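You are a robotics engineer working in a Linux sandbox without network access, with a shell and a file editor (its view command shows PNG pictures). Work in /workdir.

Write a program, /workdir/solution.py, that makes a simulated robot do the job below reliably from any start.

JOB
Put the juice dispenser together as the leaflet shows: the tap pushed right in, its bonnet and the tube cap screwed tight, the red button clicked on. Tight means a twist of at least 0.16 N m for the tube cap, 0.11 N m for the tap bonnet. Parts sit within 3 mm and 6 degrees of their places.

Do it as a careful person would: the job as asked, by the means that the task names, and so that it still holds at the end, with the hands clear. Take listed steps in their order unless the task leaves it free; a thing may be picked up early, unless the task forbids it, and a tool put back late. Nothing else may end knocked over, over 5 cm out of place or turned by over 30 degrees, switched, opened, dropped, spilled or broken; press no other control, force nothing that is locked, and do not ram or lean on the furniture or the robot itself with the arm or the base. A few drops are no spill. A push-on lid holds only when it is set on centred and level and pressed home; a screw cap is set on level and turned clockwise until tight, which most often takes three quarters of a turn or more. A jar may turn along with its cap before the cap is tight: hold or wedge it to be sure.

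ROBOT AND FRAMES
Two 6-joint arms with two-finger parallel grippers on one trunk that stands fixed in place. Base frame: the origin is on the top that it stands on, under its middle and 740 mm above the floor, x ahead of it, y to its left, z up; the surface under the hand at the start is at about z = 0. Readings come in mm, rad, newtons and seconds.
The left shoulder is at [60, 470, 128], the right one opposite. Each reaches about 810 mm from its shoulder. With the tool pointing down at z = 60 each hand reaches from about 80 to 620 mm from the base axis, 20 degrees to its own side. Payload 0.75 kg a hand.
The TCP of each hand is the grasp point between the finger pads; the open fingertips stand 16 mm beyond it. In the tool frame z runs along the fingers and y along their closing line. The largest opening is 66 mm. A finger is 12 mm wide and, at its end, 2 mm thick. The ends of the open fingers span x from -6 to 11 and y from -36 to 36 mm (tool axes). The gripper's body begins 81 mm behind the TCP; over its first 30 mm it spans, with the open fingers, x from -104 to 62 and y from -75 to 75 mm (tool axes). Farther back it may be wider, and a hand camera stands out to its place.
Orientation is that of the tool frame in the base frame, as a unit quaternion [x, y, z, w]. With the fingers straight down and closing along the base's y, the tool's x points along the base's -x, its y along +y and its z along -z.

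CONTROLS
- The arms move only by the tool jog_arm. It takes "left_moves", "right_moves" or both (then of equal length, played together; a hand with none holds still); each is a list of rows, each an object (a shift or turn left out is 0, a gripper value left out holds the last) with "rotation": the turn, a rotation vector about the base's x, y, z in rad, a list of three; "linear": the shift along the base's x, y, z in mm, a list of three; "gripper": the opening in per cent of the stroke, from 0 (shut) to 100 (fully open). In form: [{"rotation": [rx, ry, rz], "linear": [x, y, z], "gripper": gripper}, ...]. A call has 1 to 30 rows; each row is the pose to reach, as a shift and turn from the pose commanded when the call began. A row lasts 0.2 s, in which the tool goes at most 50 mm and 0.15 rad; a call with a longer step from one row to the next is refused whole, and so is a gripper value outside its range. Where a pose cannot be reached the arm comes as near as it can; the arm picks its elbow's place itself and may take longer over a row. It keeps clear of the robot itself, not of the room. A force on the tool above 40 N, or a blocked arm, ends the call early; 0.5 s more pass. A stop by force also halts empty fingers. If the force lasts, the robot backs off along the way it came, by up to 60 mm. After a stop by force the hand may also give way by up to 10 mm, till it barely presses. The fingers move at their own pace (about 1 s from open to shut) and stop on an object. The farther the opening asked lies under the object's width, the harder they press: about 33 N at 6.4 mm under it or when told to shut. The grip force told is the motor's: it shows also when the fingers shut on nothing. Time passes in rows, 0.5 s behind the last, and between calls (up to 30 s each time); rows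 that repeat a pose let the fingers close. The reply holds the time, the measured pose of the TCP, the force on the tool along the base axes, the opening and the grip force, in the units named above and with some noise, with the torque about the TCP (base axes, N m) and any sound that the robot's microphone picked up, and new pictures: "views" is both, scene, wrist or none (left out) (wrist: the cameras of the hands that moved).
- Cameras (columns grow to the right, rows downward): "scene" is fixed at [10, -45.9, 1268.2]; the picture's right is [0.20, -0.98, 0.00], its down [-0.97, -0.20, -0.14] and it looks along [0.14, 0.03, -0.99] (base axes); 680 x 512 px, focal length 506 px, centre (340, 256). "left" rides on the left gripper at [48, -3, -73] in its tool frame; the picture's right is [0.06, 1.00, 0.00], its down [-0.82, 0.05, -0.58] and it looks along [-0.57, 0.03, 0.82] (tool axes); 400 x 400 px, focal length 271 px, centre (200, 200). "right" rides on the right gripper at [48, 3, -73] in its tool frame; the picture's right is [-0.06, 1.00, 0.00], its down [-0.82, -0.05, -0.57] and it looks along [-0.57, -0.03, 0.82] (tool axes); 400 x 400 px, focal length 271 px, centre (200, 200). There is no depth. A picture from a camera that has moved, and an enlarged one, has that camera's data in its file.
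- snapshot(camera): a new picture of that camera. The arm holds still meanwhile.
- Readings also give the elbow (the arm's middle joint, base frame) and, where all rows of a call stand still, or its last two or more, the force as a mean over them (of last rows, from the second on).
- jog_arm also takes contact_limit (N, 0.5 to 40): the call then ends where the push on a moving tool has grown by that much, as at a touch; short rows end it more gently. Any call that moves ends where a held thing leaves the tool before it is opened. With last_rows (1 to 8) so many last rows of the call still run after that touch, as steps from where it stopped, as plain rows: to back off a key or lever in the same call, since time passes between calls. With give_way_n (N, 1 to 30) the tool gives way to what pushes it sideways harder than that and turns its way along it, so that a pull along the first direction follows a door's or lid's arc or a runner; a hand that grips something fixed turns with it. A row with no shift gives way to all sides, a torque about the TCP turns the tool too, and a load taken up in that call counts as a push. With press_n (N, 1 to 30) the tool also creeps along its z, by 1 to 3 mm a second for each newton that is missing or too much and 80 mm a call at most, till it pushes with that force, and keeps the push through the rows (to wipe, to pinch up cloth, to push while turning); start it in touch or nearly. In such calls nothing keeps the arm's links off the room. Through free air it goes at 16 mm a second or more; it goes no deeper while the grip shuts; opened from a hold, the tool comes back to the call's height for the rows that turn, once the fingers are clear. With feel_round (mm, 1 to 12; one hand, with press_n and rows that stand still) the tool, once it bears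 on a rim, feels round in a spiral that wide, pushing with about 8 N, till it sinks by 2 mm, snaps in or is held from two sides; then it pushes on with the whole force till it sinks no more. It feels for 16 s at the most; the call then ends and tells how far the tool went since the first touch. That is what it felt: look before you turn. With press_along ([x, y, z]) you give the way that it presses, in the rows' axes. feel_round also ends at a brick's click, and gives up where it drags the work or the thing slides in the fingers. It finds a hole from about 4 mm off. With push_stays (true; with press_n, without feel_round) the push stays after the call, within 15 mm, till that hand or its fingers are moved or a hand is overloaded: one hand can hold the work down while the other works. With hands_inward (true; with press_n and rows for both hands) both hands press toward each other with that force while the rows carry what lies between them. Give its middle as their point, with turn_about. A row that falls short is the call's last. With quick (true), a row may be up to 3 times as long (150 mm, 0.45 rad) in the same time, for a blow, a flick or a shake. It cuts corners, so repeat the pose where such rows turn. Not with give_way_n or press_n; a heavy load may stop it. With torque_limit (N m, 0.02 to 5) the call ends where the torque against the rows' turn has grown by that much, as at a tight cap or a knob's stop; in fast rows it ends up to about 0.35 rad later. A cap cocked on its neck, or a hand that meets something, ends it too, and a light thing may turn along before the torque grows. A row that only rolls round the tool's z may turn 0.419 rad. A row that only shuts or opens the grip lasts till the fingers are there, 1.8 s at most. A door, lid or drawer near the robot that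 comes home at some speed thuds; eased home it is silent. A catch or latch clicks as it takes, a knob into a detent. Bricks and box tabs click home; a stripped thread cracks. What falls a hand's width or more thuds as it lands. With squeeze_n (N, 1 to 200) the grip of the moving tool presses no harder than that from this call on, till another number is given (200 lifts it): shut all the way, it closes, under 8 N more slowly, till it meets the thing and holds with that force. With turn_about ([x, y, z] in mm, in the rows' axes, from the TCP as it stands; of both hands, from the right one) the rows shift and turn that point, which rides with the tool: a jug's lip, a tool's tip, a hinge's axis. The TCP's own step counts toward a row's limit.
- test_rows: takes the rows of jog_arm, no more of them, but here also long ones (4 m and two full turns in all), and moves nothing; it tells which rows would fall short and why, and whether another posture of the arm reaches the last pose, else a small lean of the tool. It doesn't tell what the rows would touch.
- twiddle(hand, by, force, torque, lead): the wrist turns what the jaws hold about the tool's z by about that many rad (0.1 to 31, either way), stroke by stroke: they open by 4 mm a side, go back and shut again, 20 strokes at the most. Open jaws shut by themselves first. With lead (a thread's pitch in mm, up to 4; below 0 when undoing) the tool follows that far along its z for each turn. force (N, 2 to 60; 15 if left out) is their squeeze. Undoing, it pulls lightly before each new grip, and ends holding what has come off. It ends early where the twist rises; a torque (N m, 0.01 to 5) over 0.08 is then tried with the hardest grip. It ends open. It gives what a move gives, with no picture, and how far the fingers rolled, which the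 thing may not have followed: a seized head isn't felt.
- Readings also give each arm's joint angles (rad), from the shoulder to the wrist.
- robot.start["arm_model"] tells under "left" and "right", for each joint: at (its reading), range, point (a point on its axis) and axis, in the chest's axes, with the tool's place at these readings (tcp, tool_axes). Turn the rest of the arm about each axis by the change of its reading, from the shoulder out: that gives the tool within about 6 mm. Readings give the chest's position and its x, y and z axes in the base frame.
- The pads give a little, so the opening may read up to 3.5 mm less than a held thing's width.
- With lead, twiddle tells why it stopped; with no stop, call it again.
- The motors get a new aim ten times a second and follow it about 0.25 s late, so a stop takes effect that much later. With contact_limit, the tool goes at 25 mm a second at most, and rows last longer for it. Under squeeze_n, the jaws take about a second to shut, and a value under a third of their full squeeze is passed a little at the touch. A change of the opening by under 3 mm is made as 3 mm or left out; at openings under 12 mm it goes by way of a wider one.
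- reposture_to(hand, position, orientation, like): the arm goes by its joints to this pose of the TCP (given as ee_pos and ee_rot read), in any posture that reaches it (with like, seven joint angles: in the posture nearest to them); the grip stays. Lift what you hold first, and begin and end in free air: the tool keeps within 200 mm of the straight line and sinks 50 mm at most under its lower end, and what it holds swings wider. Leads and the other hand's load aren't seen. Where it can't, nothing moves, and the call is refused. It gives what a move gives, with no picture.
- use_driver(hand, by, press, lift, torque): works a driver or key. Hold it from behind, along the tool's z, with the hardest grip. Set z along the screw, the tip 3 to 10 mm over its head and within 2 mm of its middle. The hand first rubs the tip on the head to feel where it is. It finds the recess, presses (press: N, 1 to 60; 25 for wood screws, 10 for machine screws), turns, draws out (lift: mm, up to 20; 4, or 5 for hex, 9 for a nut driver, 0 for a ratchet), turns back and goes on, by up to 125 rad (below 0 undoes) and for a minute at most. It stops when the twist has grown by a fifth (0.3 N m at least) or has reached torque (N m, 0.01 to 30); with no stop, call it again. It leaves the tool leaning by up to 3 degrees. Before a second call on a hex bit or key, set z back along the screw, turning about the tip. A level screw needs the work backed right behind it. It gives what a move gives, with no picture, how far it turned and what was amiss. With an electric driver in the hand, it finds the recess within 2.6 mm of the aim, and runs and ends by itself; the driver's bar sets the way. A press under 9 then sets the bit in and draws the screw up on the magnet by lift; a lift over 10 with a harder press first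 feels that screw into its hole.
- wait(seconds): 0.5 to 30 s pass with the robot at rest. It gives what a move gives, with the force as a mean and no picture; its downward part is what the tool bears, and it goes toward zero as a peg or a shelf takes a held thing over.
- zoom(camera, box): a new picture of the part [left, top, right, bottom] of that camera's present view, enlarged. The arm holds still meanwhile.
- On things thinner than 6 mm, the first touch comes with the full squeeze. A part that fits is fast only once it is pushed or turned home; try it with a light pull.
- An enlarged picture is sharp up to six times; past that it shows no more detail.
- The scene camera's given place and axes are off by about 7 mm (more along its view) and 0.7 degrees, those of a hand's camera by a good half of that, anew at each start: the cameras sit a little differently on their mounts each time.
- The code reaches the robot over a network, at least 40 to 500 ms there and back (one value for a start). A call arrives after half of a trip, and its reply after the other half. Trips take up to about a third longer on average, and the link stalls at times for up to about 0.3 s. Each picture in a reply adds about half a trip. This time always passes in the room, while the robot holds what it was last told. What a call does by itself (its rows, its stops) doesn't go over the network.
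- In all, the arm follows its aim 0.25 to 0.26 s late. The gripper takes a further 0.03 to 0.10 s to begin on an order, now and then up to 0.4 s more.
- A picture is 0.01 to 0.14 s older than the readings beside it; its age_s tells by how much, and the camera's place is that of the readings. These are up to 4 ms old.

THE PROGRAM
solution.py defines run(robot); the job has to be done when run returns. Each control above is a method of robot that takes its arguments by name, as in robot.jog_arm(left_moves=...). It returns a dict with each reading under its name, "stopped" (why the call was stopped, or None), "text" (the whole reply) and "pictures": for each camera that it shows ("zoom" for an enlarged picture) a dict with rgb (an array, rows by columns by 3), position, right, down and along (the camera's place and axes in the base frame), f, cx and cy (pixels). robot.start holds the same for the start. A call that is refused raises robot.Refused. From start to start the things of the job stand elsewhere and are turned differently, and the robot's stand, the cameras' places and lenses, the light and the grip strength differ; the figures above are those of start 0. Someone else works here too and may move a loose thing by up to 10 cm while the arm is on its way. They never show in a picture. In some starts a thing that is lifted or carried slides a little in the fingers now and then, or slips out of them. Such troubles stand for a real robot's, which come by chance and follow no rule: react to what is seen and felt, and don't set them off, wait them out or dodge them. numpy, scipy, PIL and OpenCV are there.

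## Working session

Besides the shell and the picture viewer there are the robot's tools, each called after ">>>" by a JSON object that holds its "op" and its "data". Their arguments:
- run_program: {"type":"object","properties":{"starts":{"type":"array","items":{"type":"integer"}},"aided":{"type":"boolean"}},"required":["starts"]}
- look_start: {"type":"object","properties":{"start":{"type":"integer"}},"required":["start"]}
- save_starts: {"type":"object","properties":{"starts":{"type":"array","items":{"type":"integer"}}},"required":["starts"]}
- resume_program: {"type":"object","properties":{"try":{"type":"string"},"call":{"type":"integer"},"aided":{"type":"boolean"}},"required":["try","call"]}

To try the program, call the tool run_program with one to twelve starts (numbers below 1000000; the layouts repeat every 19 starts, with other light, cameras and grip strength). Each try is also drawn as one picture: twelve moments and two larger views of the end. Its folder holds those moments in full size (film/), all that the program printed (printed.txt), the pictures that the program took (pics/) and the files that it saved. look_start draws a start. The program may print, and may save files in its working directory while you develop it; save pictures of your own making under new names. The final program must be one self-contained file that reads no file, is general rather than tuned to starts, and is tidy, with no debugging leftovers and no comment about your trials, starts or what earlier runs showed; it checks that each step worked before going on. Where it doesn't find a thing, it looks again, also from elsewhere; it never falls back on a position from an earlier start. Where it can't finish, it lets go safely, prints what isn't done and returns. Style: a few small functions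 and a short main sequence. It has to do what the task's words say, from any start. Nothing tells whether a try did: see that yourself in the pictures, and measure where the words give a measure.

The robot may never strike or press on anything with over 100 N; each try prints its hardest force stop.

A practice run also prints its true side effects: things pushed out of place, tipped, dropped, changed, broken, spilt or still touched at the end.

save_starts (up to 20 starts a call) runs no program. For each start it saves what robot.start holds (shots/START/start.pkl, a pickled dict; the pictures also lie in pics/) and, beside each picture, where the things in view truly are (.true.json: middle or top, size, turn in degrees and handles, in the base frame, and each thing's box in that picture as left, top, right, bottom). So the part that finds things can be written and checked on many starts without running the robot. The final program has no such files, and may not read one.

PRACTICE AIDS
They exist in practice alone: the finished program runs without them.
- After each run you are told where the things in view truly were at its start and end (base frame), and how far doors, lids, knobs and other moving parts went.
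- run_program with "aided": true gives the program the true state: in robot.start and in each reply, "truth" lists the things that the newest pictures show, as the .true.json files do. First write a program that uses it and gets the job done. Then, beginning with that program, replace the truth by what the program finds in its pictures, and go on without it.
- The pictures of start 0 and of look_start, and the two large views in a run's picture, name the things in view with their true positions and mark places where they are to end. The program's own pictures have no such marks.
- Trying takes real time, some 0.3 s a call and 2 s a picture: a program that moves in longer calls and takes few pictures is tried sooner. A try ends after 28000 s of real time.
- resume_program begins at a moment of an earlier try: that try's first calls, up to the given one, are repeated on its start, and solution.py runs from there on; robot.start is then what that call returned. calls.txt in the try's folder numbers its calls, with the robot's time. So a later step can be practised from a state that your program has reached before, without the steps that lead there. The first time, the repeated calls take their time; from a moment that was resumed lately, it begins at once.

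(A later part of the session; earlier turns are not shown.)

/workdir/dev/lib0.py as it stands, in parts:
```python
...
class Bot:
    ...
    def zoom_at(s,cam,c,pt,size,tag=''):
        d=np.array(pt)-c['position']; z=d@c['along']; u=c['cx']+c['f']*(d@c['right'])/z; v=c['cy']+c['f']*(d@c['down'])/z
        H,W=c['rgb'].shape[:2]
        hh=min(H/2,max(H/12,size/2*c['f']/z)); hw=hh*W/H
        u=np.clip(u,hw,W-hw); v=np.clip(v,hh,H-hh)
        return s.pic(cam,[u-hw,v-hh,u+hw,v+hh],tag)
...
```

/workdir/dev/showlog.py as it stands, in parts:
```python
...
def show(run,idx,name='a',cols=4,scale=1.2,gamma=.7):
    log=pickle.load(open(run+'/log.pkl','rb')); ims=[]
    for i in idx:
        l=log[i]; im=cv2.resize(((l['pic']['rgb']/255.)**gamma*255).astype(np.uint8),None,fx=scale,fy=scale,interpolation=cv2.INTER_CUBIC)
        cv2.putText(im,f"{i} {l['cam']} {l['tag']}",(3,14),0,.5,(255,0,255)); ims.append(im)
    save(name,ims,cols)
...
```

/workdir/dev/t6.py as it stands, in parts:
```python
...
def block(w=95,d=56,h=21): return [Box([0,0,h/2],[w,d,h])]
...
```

View /workdir/pics/a.png

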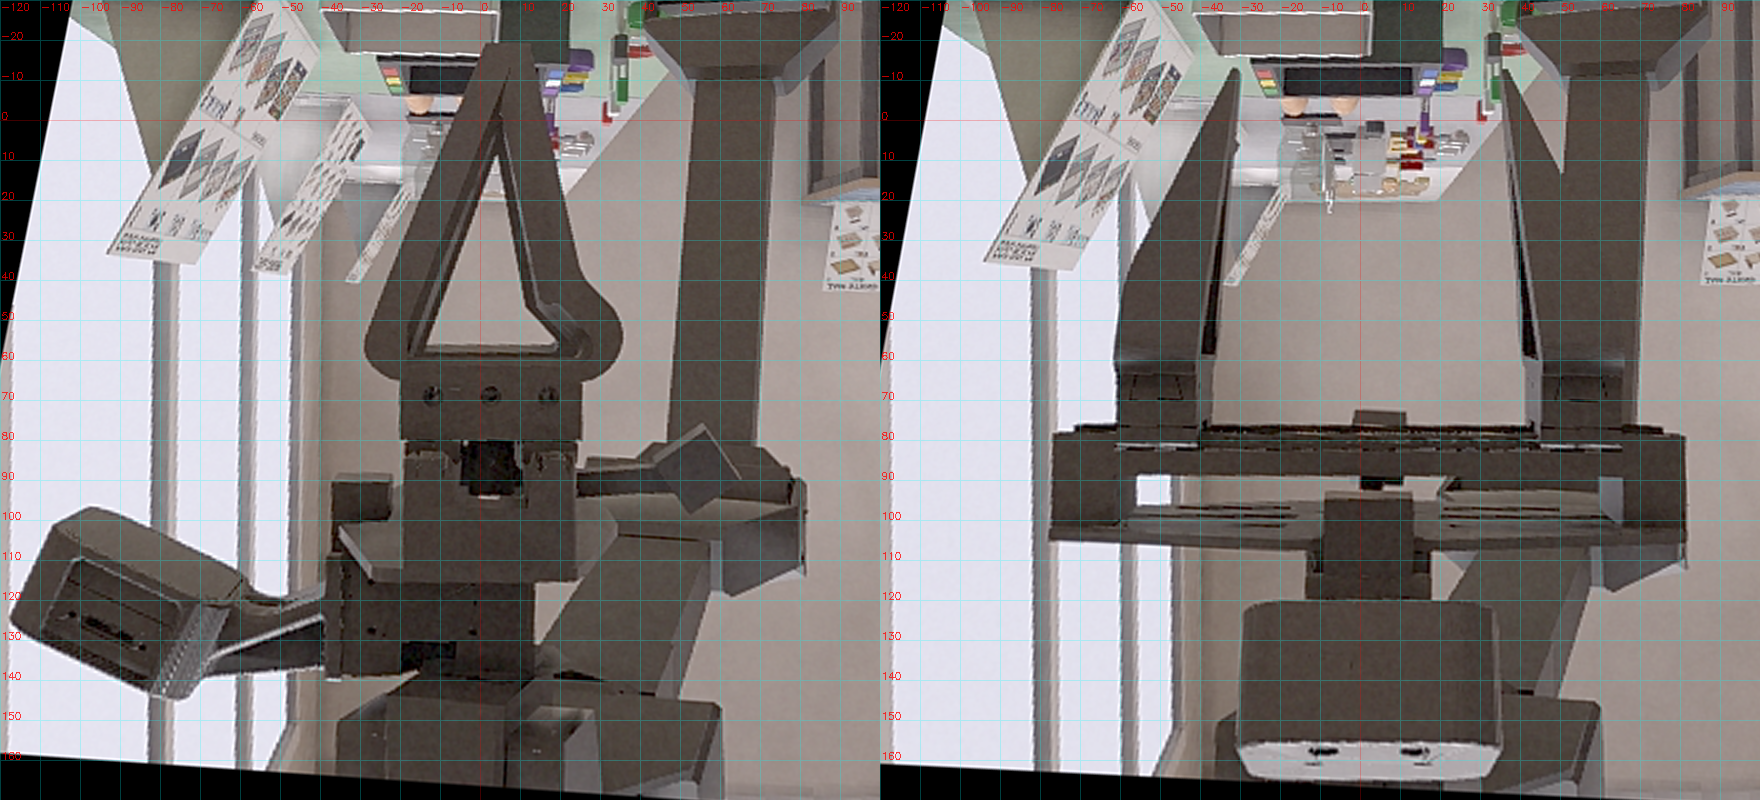

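View /workdir/pics/b.png

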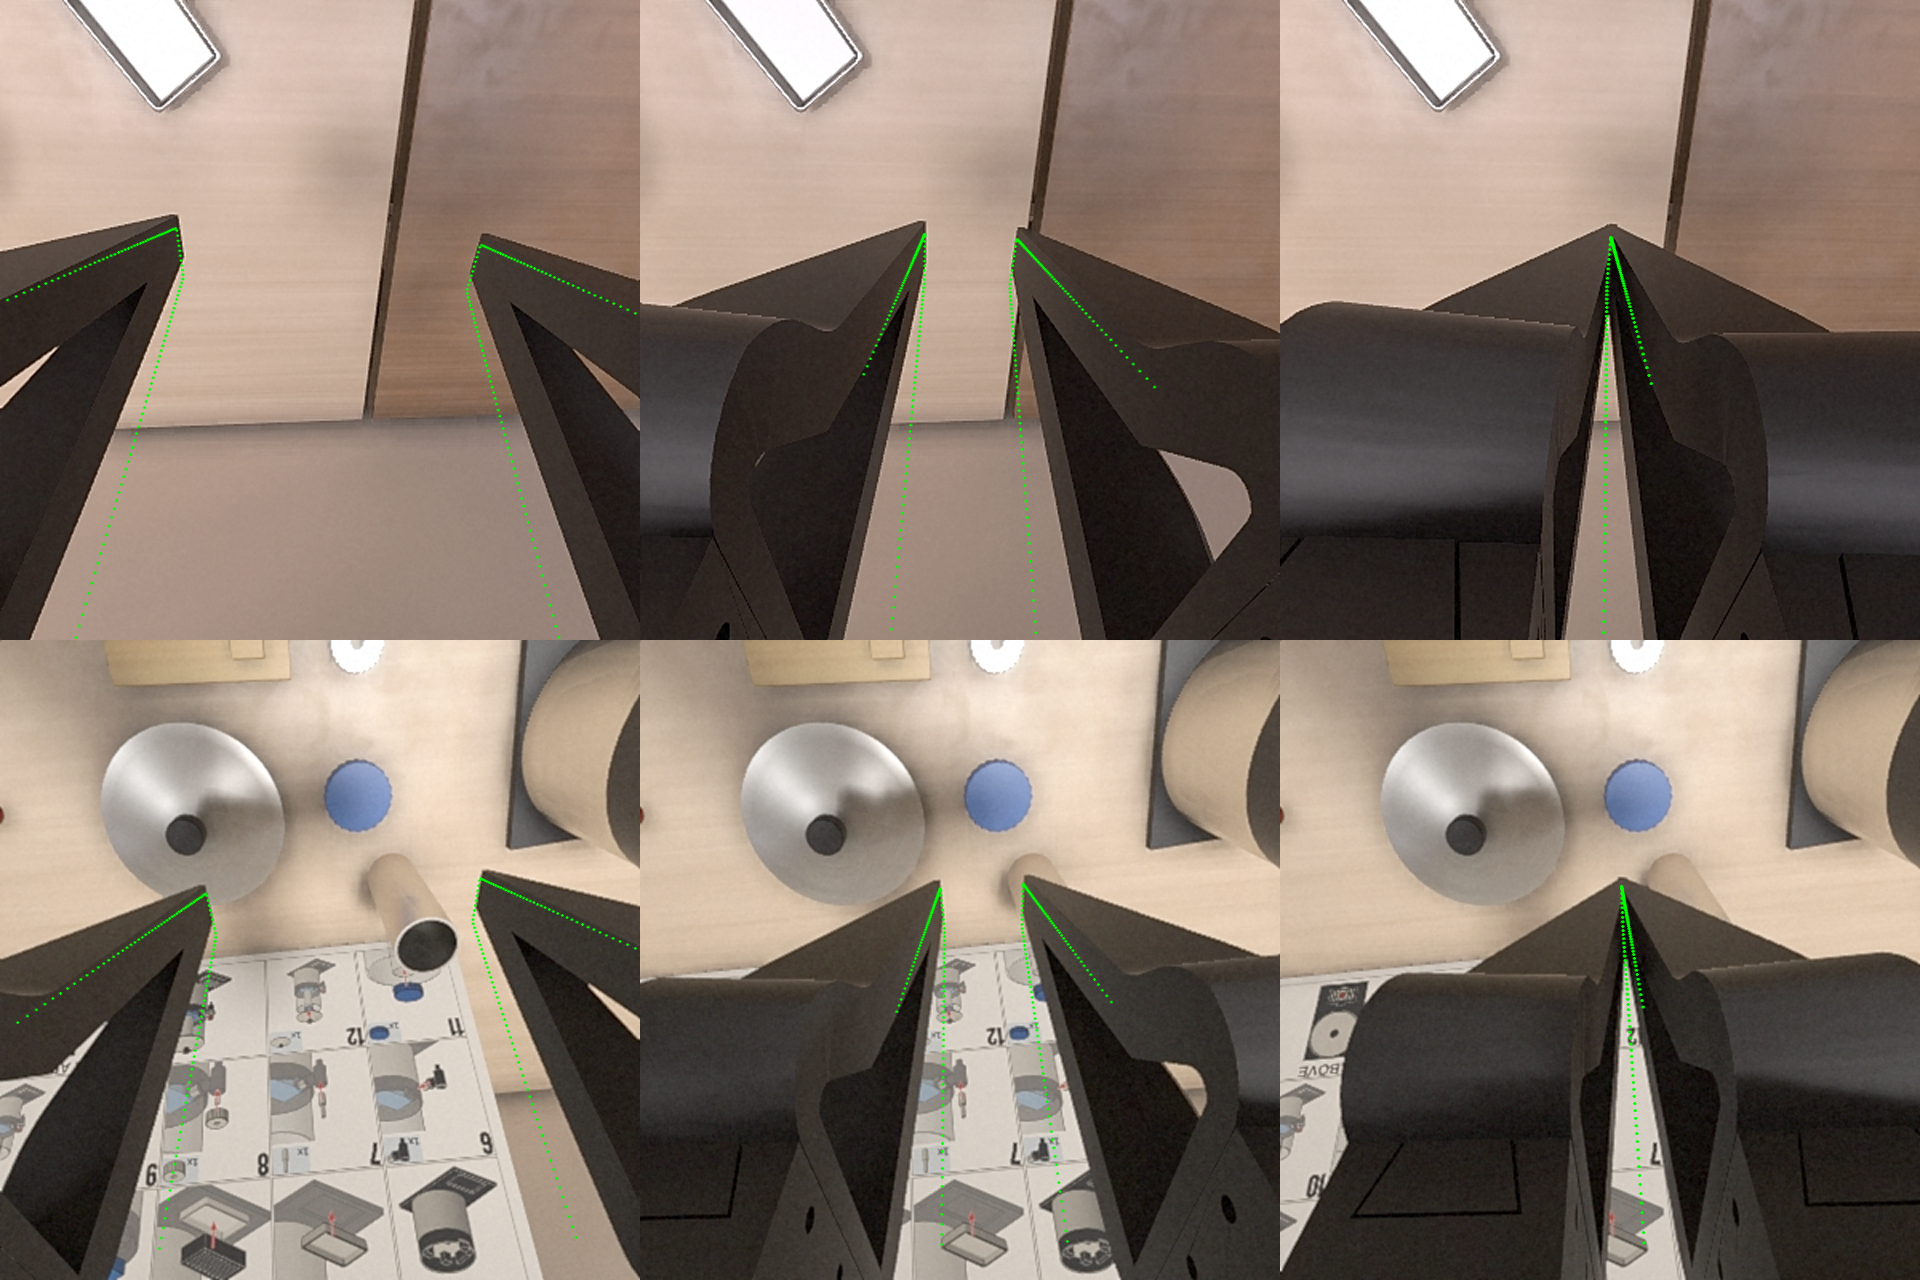

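```bash
mkdir -p /workdir/src; cd /workdir/src
cat > a_geometry.py <<'E'
"""Assemble the juice dispenser in the order of its leaflet.

Lengths are in mm and angles in rad. Poses are 4x4 matrices in the base frame.
Things are located by fitting edge models to pictures; the same fits calibrate
the arms and the cameras while the job goes on.
"""
import cv2
import numpy as np
from scipy.spatial.transform import Rotation

PI = np.pi
X, Y, Z = range(3)


class Trouble(Exception):
    """A step did not work."""


# ---------------------------------------------------------------- poses

def shift(x=0.0, y=0.0, z=0.0):
    pose = np.eye(4)
    pose[:3, 3] = x, y, z
    return pose


def turn(axis, angle):
    """Rotation about a coordinate axis; an array of angles gives an array of poses."""
    i, j = (axis + 1) % 3, (axis + 2) % 3
    pose = np.tile(np.eye(4), np.shape(angle) + (1, 1))
    pose[..., i, i] = pose[..., j, j] = np.cos(angle)
    pose[..., j, i] = np.sin(angle)
    pose[..., i, j] = -np.sin(angle)
    return pose


inv = np.linalg.inv
norm = np.linalg.norm


def apply(pose, points):
    return points @ np.swapaxes(pose[..., :3, :3], -1, -2) + (pose[..., None, :3, 3] if pose.ndim > 2 else pose[:3, 3])


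def to_vector(pose):
    """Shift and rotation vector of a pose."""
    return np.r_[pose[:3, 3], Rotation.from_matrix(pose[:3, :3]).as_rotvec()]


def to_pose(vector):
    pose = shift(*vector[:3])
    pose[:3, :3] = Rotation.from_rotvec(vector[3:]).as_matrix()
    return pose


def adjoint(pose):
    """Carries a small motion from the frame of the pose to its parent frame."""
    rotation = pose[:3, :3]
    return np.block([[rotation, np.cross(pose[:3, 3], rotation.T).T], [np.zeros((3, 3)), rotation]])


def apart(a, b):
    """Distance and angle between two poses."""
    offset = to_vector(inv(a) @ b)
    return norm(offset[:3]), norm(offset[3:])


def heading(pose):
    return np.arctan2(pose[1, 0], pose[0, 0])


def circle(count):
    return np.arange(count) * 2 * PI / count


# ---------------------------------------------------------------- arm kinematics

SHOULDER = {1: np.array([60, 470, 128.0]), -1: np.array([60, -470, 128.0])}
UPPER_ARM, FOREARM, HAND = (59.55, 0, 300), 300, 199.7
AXES = (Z, Y, Y, Z, Y, Z)
LOWEST = np.array([-2.9, -1.7, 0.45, -2.9, 0.2, -2.95])
HIGHEST = np.array([2.9, 1.17, 2.9, 2.9, 2.1, 2.95])


def chain(side, q):
    """Frames of the six joints and of the tool; side is 1 for the left arm, -1 for the right."""
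    links = (0, 0, 0), UPPER_ARM, (0, 0, FOREARM), (0, 0, 0), (0, 0, 0), (0, 0, HAND)
    pose, frames = shift(*SHOULDER[side]), []
    for j, axis in enumerate(AXES):
        frames.append(pose @ turn(axis, q[..., j] * (-side if axis == Z else 1)))
        pose = frames[-1] @ shift(*links[j])
    return frames + [pose]


def joints_for(side, pose):
    """Inverse kinematics, not a number where the pose is out of reach."""
    wrist = pose[..., :3, 3] - HAND * pose[..., :3, 2] - SHOULDER[side]
    x, y, z = np.moveaxis(wrist, -1, 0)
    upper, bend = norm(UPPER_ARM), np.arctan2(UPPER_ARM[0], UPPER_ARM[2])
    with np.errstate(invalid='ignore'):
        elbow = np.arccos((x * x + y * y + z * z - upper ** 2 - FOREARM ** 2) / (2 * upper * FOREARM))
    waist = np.arctan2(y, x)
    lean = np.arctan2(np.hypot(x, y), z) - np.arctan2(FOREARM * np.sin(elbow), upper + FOREARM * np.cos(elbow))
    rest = turn(Y, -lean - elbow) @ turn(Z, -waist) @ pose
    return np.stack([-side * waist, lean - bend, elbow + bend,
                     -side * np.arctan2(rest[..., 1, 2], rest[..., 0, 2]),
                     np.arccos(np.clip(rest[..., 2, 2], -1, 1)),
                     -side * np.arctan2(rest[..., 2, 1], -rest[..., 2, 0])], -1)


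def slack(q):
    """How far the joints stay from their limits; negative where they cannot be used."""
    return np.nan_to_num(np.minimum(q - LOWEST, HIGHEST - q), nan=-1.0).min(-1)


# ---------------------------------------------------------------- shapes

class Box:
    """A solid block standing on its centre point; drawn tells which of its edges show."""

    def __init__(self, size, place=np.eye(4), drawn='all'):
        self.half = np.array(size, float) / 2
        self.place, self.drawn, self.solid, self.opaque = place @ shift(z=self.half[Z]), drawn, True, True

    def edges(self, eye, step):
        points, ways = [], []
        for axis in range(3):
            count = max(1, round(2 * self.half[axis] / step))
            for u, v in (-1, -1), (-1, 1), (1, -1), (1, 1):
                edge = np.zeros((count, 3))
                edge[:, axis] = ((np.arange(count) + 0.5) / count * 2 - 1) * 0.95
                edge[:, (axis + 1) % 3], edge[:, (axis + 2) % 3] = u, v
                if self.drawn == 'all' or edge[0, Z] > -1:
                    points.append(edge * self.half)
                    ways.append(np.tile(np.eye(3)[axis], (count, 1)))
        return np.vstack(points), np.vstack(ways)

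    def hides(self, eye, rays, grow):
        with np.errstate(all='ignore'):
            a, b = (-self.half - grow - eye) / rays, (self.half + grow - eye) / rays
        return np.maximum(np.minimum(a, b).max(1), 0) < np.minimum(np.maximum(a, b).min(1), 1)

    def distance(self, points):
        beyond = np.abs(points) - self.half
        return norm(np.maximum(beyond, 0), axis=-1) + np.minimum(beyond.max(-1), 0)


class Tube:
    """A cylinder along z from bottom to top, hollow if it has a bore."""

    def __init__(self, radius, bottom, top, bore=0, place=np.eye(4), drawn='all', opaque=True):
        self.radius, self.bottom, self.top, self.bore = radius, bottom, top, bore
        self.place, self.drawn, self.solid, self.opaque = place, drawn, True, opaque

    def edges(self, eye, step):
        points, ways = [], []
        for radius in filter(None, (self.radius, self.bore)):
            a = circle(max(12, int(2 * PI * radius / step)))
            for z in {'all': (self.bottom, self.top), 'top': (self.top,), 'sides': ()}[self.drawn]:
                points.append(np.c_[radius * np.cos(a), radius * np.sin(a), 0 * a + z])
                ways.append(np.c_[-np.sin(a), np.cos(a), 0 * a])
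        count = max(1, int((self.top - self.bottom) / step))
        z = self.bottom + (np.arange(count) + 0.5) / count * (self.top - self.bottom)
        for sign in -1, 1:
            a = np.arctan2(eye[Y], eye[X]) + sign * np.arccos(self.radius / max(norm(eye[:2]), self.radius))
            points.append(np.c_[0 * z + self.radius * np.cos(a), 0 * z + self.radius * np.sin(a), z])
            ways.append(np.tile([0, 0, 1.0], (count, 1)))
            if norm(eye[:2]) < self.radius + 2:
                points[-1], ways[-1] = points[-1][:0], ways[-1][:0]
        return np.vstack(points), np.vstack(ways)

    def hides(self, eye, rays, grow):
        def within(radius):
            a, b = (rays[:, :2] ** 2).sum(1) + 1e-12, rays[:, :2] @ eye[:2]
            root = np.sqrt(np.maximum(b * b - a * (eye[:2] @ eye[:2] - radius ** 2), 0))
            return (-b - root) / a, (-b + root) / a
        with np.errstate(all='ignore'):
            u, v = (self.bottom - grow - eye[Z]) / rays[:, Z], (self.top + grow - eye[Z]) / rays[:, Z]
        enter, leave = within(self.radius + grow)
        enter = np.maximum(np.maximum(enter, np.minimum(u, v)), 0)
        leave = np.minimum(np.minimum(leave, np.maximum(u, v)), 1)
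        first, last = within(max(self.bore - grow, 0))
        return (enter < leave) & ((enter < first) | (leave > last))

    def distance(self, points):
        r, z = norm(points[..., :2], axis=-1), points[..., Z]
        sideways = np.maximum(r - self.radius, self.bore - r) if self.bore else r - self.radius
        along = np.maximum(z - self.top, self.bottom - z)
        return np.hypot(np.maximum(sideways, 0), np.maximum(along, 0)) + np.minimum(np.maximum(sideways, along), 0)


class Line:
    """Visible edges through the given corners, without a body."""

    def __init__(self, corners):
        self.corners = np.array(corners, float)
        self.place, self.drawn, self.solid, self.opaque = np.eye(4), 'all', False, False

    def edges(self, eye, step):
        points, ways = [], []
        for a, b in zip(self.corners, self.corners[1:]):
            count = max(1, round(norm(b - a) / step))
            points.append(a + (np.arange(count)[:, None] + 0.5) / count * (b - a))
            ways.append(np.tile((b - a) / norm(b - a), (count, 1)))
        return np.vstack(points), np.vstack(ways)


def rectangle(width, depth, z, x=0.0, y=0.0):
    return Line([(x + u * width / 2, y + v * depth / 2, z) for u, v in ((-1, -1), (1, -1), (1, 1), (-1, 1), (-1, -1))])


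def ring(radius, z):
    return Line([(radius * np.cos(a), radius * np.sin(a), z) for a in np.linspace(0, 2 * PI, 13 + int(2 * radius))])


def hidden(model, eye, points, grow=-0.15):
    """Which points the model hides from the eye, all in the model's frame."""
    result = np.zeros(len(points), bool)
    for shape in model:
        if shape.opaque:
            into = inv(shape.place)
            origin = apply(into, eye)
            result |= shape.hides(origin, apply(into, points) - origin, grow)
    return result


def outline(model, eye, step):
    """Points on the edges that the eye sees, and the directions of these edges."""
    points, ways = [], []
    for shape in model:
        if shape.drawn:
            p, w = shape.edges(apply(inv(shape.place), eye), step)
            points.append(apply(shape.place, p))
            ways.append(w @ shape.place[:3, :3].T)
    points, ways = np.vstack(points), np.vstack(ways)
    seen = ~hidden(model, eye, points)
    return points[seen], ways[seen]


def distance(model, pose, points):
    return np.min([s.distance(apply(inv(pose @ s.place), points)) for s in model if s.solid], axis=0)
E
cat > b_parts.py <<'E'


# ---------------------------------------------------------------- the parts
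# A part's origin is the middle of its foot. The stand's lies under its column and
# the tap's where its two axes cross. The front of stand, tank and tap is their -y.

ALONG_Y = turn(X, -PI / 2)
HEXAGON = [np.array([np.cos(a), 0, np.sin(a)]) for a in np.arange(7) * PI / 3 + PI / 6]
SPIGOT_HEIGHT, TAP_OUT = 22.0, 121.0
MODELS = {
    'stand': [Box((148, 236, 10), shift(y=-44.3), 'top'), Tube(71, 10, 112), Tube(71, 112, 147, 67, drawn='top'),
              ring(66.9, 112.1), rectangle(93, 57, 10, y=-TAP_OUT)]
    + [Box((21.2, 16.2, 23), shift(x, y, 112)) for x in (-28.9, 28.9) for y in (-37.4, 37.4)]
    + [Box((10.8, 43, 23), shift(x, 0, 112)) for x in (-54.1, 54.1)],
    'pan': [Box((90, 56, 3), drawn=None), rectangle(90, 56, 15.5), rectangle(85, 51, 15.5)]
    + [Box((90, 2.5, 15), shift(y=y), None) for y in (-26.7, 26.7)]
    + [Box((2.5, 56, 15), shift(x=x), None) for x in (-43.7, 43.7)],
    'grid': [Box((80, 46, 21), drawn='top')] + [rectangle(4.2, 35, 21, x) for x in range(-32, 33, 8)],
    'block': [Box((95, 56, 21), drawn='top')],
    'tank': [Tube(65, 0, 120, 62, drawn='top', opaque=False), Tube(65, 0, 3, opaque=False),
             Tube(25.3, 3, 21, 21.1, drawn='top', opaque=False),
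             Tube(12.9, -87.3, -63, place=shift(z=SPIGOT_HEIGHT) @ ALONG_Y)],
    'tap': [Tube(12, -16, 23), Tube(5.8, -32, -16), Tube(9.5, 8, 29, place=ALONG_Y), Tube(12.3, 29, 34, place=ALONG_Y),
            Tube(8, 34, 55, place=ALONG_Y, drawn=None), Line([9.3 * c + (0, 54.5, 0) for c in HEXAGON])]
    + [Line([9.3 * c + (0, y, 0) for y in (35, 54)]) for c in HEXAGON[:6]],
    'plunger': [Tube(6.1, 0, 24), Tube(3.5, 24, 49.5)],
    'bonnet': [Tube(16.3, 0, 16, 4.5, drawn='top')],
    'button': [Tube(11, 0, 13, drawn='top'), Tube(8, 13, 16, drawn='top')],
    'tube': [Tube(20, 0, 120, 18.3)],
    'cap': [Tube(24.3, 0, 16, drawn='top')],
    'lid': [Tube(67, 6, 8), Tube(45, 0, 18, drawn=None), Tube(20, 18, 28, drawn=None, opaque=False), Tube(12.7, 33, 46.5)],
    'holder': [Box((110, 80, 22), drawn='top'), Tube(6.6, 21, 22.05, place=shift(-30, -21), drawn='top'),
               Box((20, 8, 7), shift(-28, 27, 22), None)],
    'leaflet': [Box((420, 193, 100)), Box((420, 130, 180), shift(y=31)), Box((420, 70, 265), shift(y=61))],
    'pole': [Tube(50, 0, 60), Tube(25, 0, 1300)],
}
E
cat > c_vision.py <<'E'


# ---------------------------------------------------------------- pictures

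class View:
    """A picture with its camera data. Hand pictures know the arm's joints and mask its fingers."""

    def __init__(self, picture, arm=None):
        self.rgb, self.f = picture['rgb'], picture['f']
        self.centre = np.array([picture['cx'], picture['cy']]) - 0.5
        self.size = np.array(self.rgb.shape[1::-1])
        self.image = cv2.GaussianBlur(16 * np.sqrt(self.rgb.astype(np.float32) + 8), (0, 0), 0.7)
        u, _, v = np.linalg.svd(np.c_[picture['right'], picture['down'], picture['along']])
        self.mount = shift(*picture['position'])
        self.mount[:3, :3] = u @ v
        self.arm, self.blockers, self.maps = arm, [], None
        self.mask = np.zeros(self.rgb.shape[:2], np.uint8)
        if arm:
            self.q, self.mount = arm.q, inv(arm.reading) @ self.mount

    def pixels(self, points):
        return self.centre + self.f * points[..., :2] / np.maximum(points[..., 2:], 1)

    def rays(self, pixels):
        return np.concatenate([(pixels - self.centre) / self.f, np.ones_like(pixels[..., :1])], -1)

    def cover(self, points):
        """Masks the convex body with these corners, given in the camera's frame."""
        corners = np.clip(self.pixels(points), -1e4, 1e4).astype(np.int32)
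        cv2.fillConvexPoly(self.mask, cv2.convexHull(corners), 1)

    def shows(self, points):
        """Which points, in the camera's frame, are in the picture and behind nothing known."""
        uv = self.pixels(points)
        ok = (points[:, Z] > 10) & (uv > 2).all(1) & (uv < self.size - 3).all(1)
        ok[ok] = self.mask[uv[ok, 1].astype(int), uv[ok, 0].astype(int)] == 0
        for model, pose in self.blockers:
            into = inv(pose)
            ok[ok] = ~hidden(model, into[:3, 3], apply(into, points[ok]), 0.3)
        return ok

    def project(self, model, pose, spacing=4):
        """Edge points of a model: in its own frame, in the camera's, in the picture, and their normals."""
        own, ways = outline(model, inv(pose)[:3, 3], spacing * max(norm(pose[:3, 3]), 60) / self.f)
        points = apply(pose, own)
        uv = self.pixels(points)
        along = self.pixels(points + 0.1 * ways @ pose[:3, :3].T) - uv
        return own, points, uv, along[:, ::-1] * (-1, 1) / (norm(along, axis=1, keepdims=True) + 1e-12)

    def sample(self, uv):
        uv = uv.astype(np.float32)
        return cv2.remap(self.image, uv[..., 0], uv[..., 1], cv2.INTER_LINEAR, borderMode=cv2.BORDER_REPLICATE)

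    def nearest_edges(self, uv, normals, reach):
        """For each point the offset to the likeliest edge along its normal, and a weight."""
        steps = np.arange(-reach - 1, reach + 1.01, 0.5)
        across = uv[:, None] + steps[:, None] * normals[:, None]
        along = normals[:, None, ::-1] * (1, -1)
        profile = np.mean([self.sample(across + k * along) for k in (-1.5, 0, 1.5)], axis=0)
        slope = norm(profile[:, 2:] - profile[:, :-2], axis=2)
        before, here, after = slope[:, :-2], slope[:, 1:-1], slope[:, 2:]
        merit = ((here >= before) & (here > after)) * here / (here + 12) * np.exp(-1.4 * (steps[2:-2] / reach) ** 2)
        best = np.arange(len(uv)), merit.argmax(1)
        a, b, c = before[best], here[best], after[best]
        offset = steps[2:-2][best[1]] + 0.5 * np.clip(0.5 * (a - c) / np.minimum(a - 2 * b + c, -1e-6), -0.5, 0.5)
        return offset, (merit[best] > 0) * b * b / (b * b + 36)


def edge_maps(image, blur):
    """How clearly each pixel lies on an edge whose normal has one of eight directions."""
    gx, gy = cv2.Sobel(image, cv2.CV_32F, 1, 0) / 8, cv2.Sobel(image, cv2.CV_32F, 0, 1) / 8
    xx, xy, yy = (gx * gx).sum(2), (gx * gy).sum(2), (gy * gy).sum(2)
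    maps = []
    for a in circle(16)[:8]:
        energy = np.float32(np.cos(a) ** 2 * xx + np.sin(2 * a) * xy + np.sin(a) ** 2 * yy)
        clear = (energy / (xx + yy + 1e-3)) ** 4 * energy / (energy + 50)
        maps.append(cv2.GaussianBlur(cv2.dilate(clear, np.ones((3, 3))), (0, 0), blur))
    return maps


def direction_bins(normals):
    return np.round(np.arctan2(normals[:, 1], normals[:, 0]) * 8 / PI).astype(int) % 8


def peaks(scores, count, spacing):
    scores = scores.copy()
    for _ in range(count):
        v, u = np.unravel_index(scores.argmax(), scores.shape)
        yield u, v, scores[v, u]
        scores[max(0, v - spacing):v + spacing + 1, max(0, u - spacing):u + spacing + 1] = -np.inf


def likely_shifts(view, model, pose, radius):
    """The picture shifts within the radius at which the model's outline matches best."""
    _, points, uv, normals = view.project(model, pose, 6)
    ok = view.shows(points)
    if view.maps is None:
        view.maps = [np.where(view.mask, 0.15, m) for m in edge_maps(view.image, 1.5)]
    maps = [np.pad(m, radius, constant_values=0.15) for m in view.maps]
    scores = np.zeros((2 * radius + 1, 2 * radius + 1))
    for (u, v), k in zip(np.round(uv[ok]).astype(int), direction_bins(normals[ok])):
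        scores += maps[k][v:v + 2 * radius + 1, u:u + 2 * radius + 1]
    return [np.array([u, v]) - radius for u, v, _ in peaks(scores, 3, 4)]


class Fit:
    """A model's pose in the camera's frame, refined on the picture's edges from an uncertain guess."""

    def __init__(self, view, model, guess, covariance, reach, jump=None):
        self.pose, self.score, self.count, prior = guess, 0.0, 0, inv(covariance)
        for radius in [r for r in (12, 9, 7, 5, 4, 3) if r <= reach] + [2.5, 2, 1.5]:
            own, points, uv, normals = view.project(model, self.pose)
            ok = view.shows(points)
            if ok.sum() < 10:
                return
            own, points, uv, normals = own[ok], points[ok], uv[ok], normals[ok]
            slope = np.c_[normals, -(normals * points[:, :2]).sum(1) / points[:, Z]] * view.f / points[:, Z:]
            slope = slope @ self.pose[:3, :3]
            jacobian = np.c_[slope, np.cross(own, slope)]
            if jump is None:
                offset, weight = view.nearest_edges(uv, normals, radius)
            else:
                offset, weight, jump = normals @ jump, np.full(len(uv), 0.03), None
            misfit = offset * (weight[0] != 0.03)
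            for _ in range(4):
                weighted = jacobian.T * (weight / (1 + (misfit / (0.4 * radius)) ** 2) ** 2)
                information, pull = weighted @ jacobian, weighted @ offset
                step = np.linalg.solve(information + prior, pull - prior @ to_vector(inv(guess) @ self.pose))
                misfit = offset - jacobian @ step
            self.pose = self.pose @ to_pose(step)
        self.information, self.pull = information, pull - information @ step
        self.count, self.score = len(uv), float(np.mean(weight * np.exp(-misfit ** 2)))
        error = to_vector(inv(guess) @ self.pose)
        self.surprise = float(np.sqrt(error @ prior @ error))


def best_fit(view, model, guess, covariance):
    """Fits the model, searching as widely as the covariance of the guess calls for."""
    spread = guess[:3, :3] @ covariance[:3, :3] @ guess[:3, :3].T
    radius = int(3 * np.sqrt(spread[X, X] + spread[Y, Y]) * view.f / max(guess[Z, 3], 50))
    fits = [Fit(view, model, guess, covariance, radius)]
    if radius > 5:
        fits += [Fit(view, model, guess, covariance, radius / 3 + 3, jump)
                 for jump in likely_shifts(view, model, guess, min(radius, 90))]
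    return max(fits, key=lambda fit: fit.score and fit.score - 0.002 * fit.surprise ** 2)


# ---------------------------------------------------------------- calibration

def spread(sideways, up, tilt, yaw):
    """Covariance of a pose in its own frame."""
    return np.diag(np.square([sideways, sideways, up, tilt, tilt, yaw]))


class Survey:
    """Least squares over all sightings for joint offsets, camera mounts and resting things.

    The unknowns are six joint offsets and six mount errors for each arm, six errors
    of the scene camera, and six more for each place at which a thing has rested.
    """
    ARM = [0.02, 0.02, 0.02, 0.06, 0.05, 0.01] + [4] * 3 + [0.007] * 3
    SIGMA = np.array(2 * ARM + [7, 7, 12] + [0.012] * 3)
    CAMERA_NOISE, MODEL_NOISE = spread(0.5, 0.5, 0.002, 0.002), spread(0.2, 0.5, 0.004, 0.003)

    def __init__(self):
        self.errors, self.covariance = np.zeros(30), np.diag(self.SIGMA ** 2)
        self.places, self.priors, self.sightings = [], [], []

    def offsets(self, side):
        return self.errors[6 - 6 * side:][:6]

    def mount(self, view):
        return view.mount @ to_pose(self.errors[12 - 6 * view.arm.side if view.arm else 24:][:6])

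    def camera(self, view):
        """The camera's pose, and how it moves with the thirty calibration errors."""
        jacobian = np.zeros((6, 30))
        if not view.arm:
            jacobian[:, 24:] = np.eye(6)
            return self.mount(view), jacobian
        side, first = view.arm.side, 6 - 6 * view.arm.side
        frames = chain(side, view.q + self.offsets(side))
        pose = frames[-1] @ self.mount(view)
        for j, axis in enumerate(AXES):
            jacobian[:, first + j] = adjoint(inv(pose) @ frames[j])[:, 3 + axis] * (-side if axis == Z else 1)
        jacobian[:, first + 6:first + 12] = np.eye(6)
        return pose, jacobian

    def add_place(self, pose, covariance):
        self.places.append(pose)
        self.priors.append((pose, inv(covariance)))
        self.covariance = np.pad(self.covariance, (0, 6))
        self.covariance[-6:, -6:] = covariance
        return len(self.places) - 1

    def linearise(self, view, place):
        """A place as the camera should see it, its unknowns, its Jacobian and the noise left over."""
        camera, jacobian = self.camera(view)
        pose = inv(camera) @ self.places[place]
        carry = adjoint(inv(pose))
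        unknowns = np.r_[0:30, 30 + 6 * place:36 + 6 * place]
        noise = carry @ self.CAMERA_NOISE @ carry.T + self.MODEL_NOISE
        return pose, unknowns, np.c_[-carry @ jacobian, np.eye(6)], noise

    def predict(self, view, place):
        pose, unknowns, jacobian, noise = self.linearise(view, place)
        return pose, jacobian @ self.covariance[np.ix_(unknowns, unknowns)] @ jacobian.T + noise

    def add(self, view, place, fit):
        self.sightings.append((view, place, fit))

    def solve(self):
        for _ in range(2):
            size = len(self.covariance)
            normal, pull = np.zeros((size, size)), np.zeros(size)
            normal[:30, :30], pull[:30] = np.diag(self.SIGMA ** -2), -self.errors / self.SIGMA ** 2
            for k, (pose, weight) in enumerate(self.priors):
                own = slice(30 + 6 * k, 36 + 6 * k)
                normal[own, own], pull[own] = weight, -weight @ to_vector(inv(pose) @ self.places[k])
            for view, place, fit in self.sightings:
                pose, unknowns, jacobian, noise = self.linearise(view, place)
                damp = inv(np.eye(6) + fit.information @ noise)
                weight, error = damp @ fit.information, to_vector(inv(pose) @ fit.pose)
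                trust = 1 / (1 + error @ weight @ error / 15) if fit.settled else 1
                normal[np.ix_(unknowns, unknowns)] += trust * jacobian.T @ weight @ jacobian
                pull[unknowns] += trust * jacobian.T @ (weight @ error + damp @ fit.pull)
                fit.settled = True
            self.covariance = inv(normal)
            step = self.covariance @ pull
            self.errors += step[:30]
            self.places = [pose @ to_pose(d) for pose, d in zip(self.places, step[30:].reshape(-1, 6))]
E
sed -i 's/        self.pose, self.score, self.count, prior = guess, 0.0, 0, inv(covariance)/        self.pose, self.score, self.count, self.settled = guess, 0.0, 0, False\n        prior = inv(covariance)/' c_vision.py
```

```text
(no output)
```

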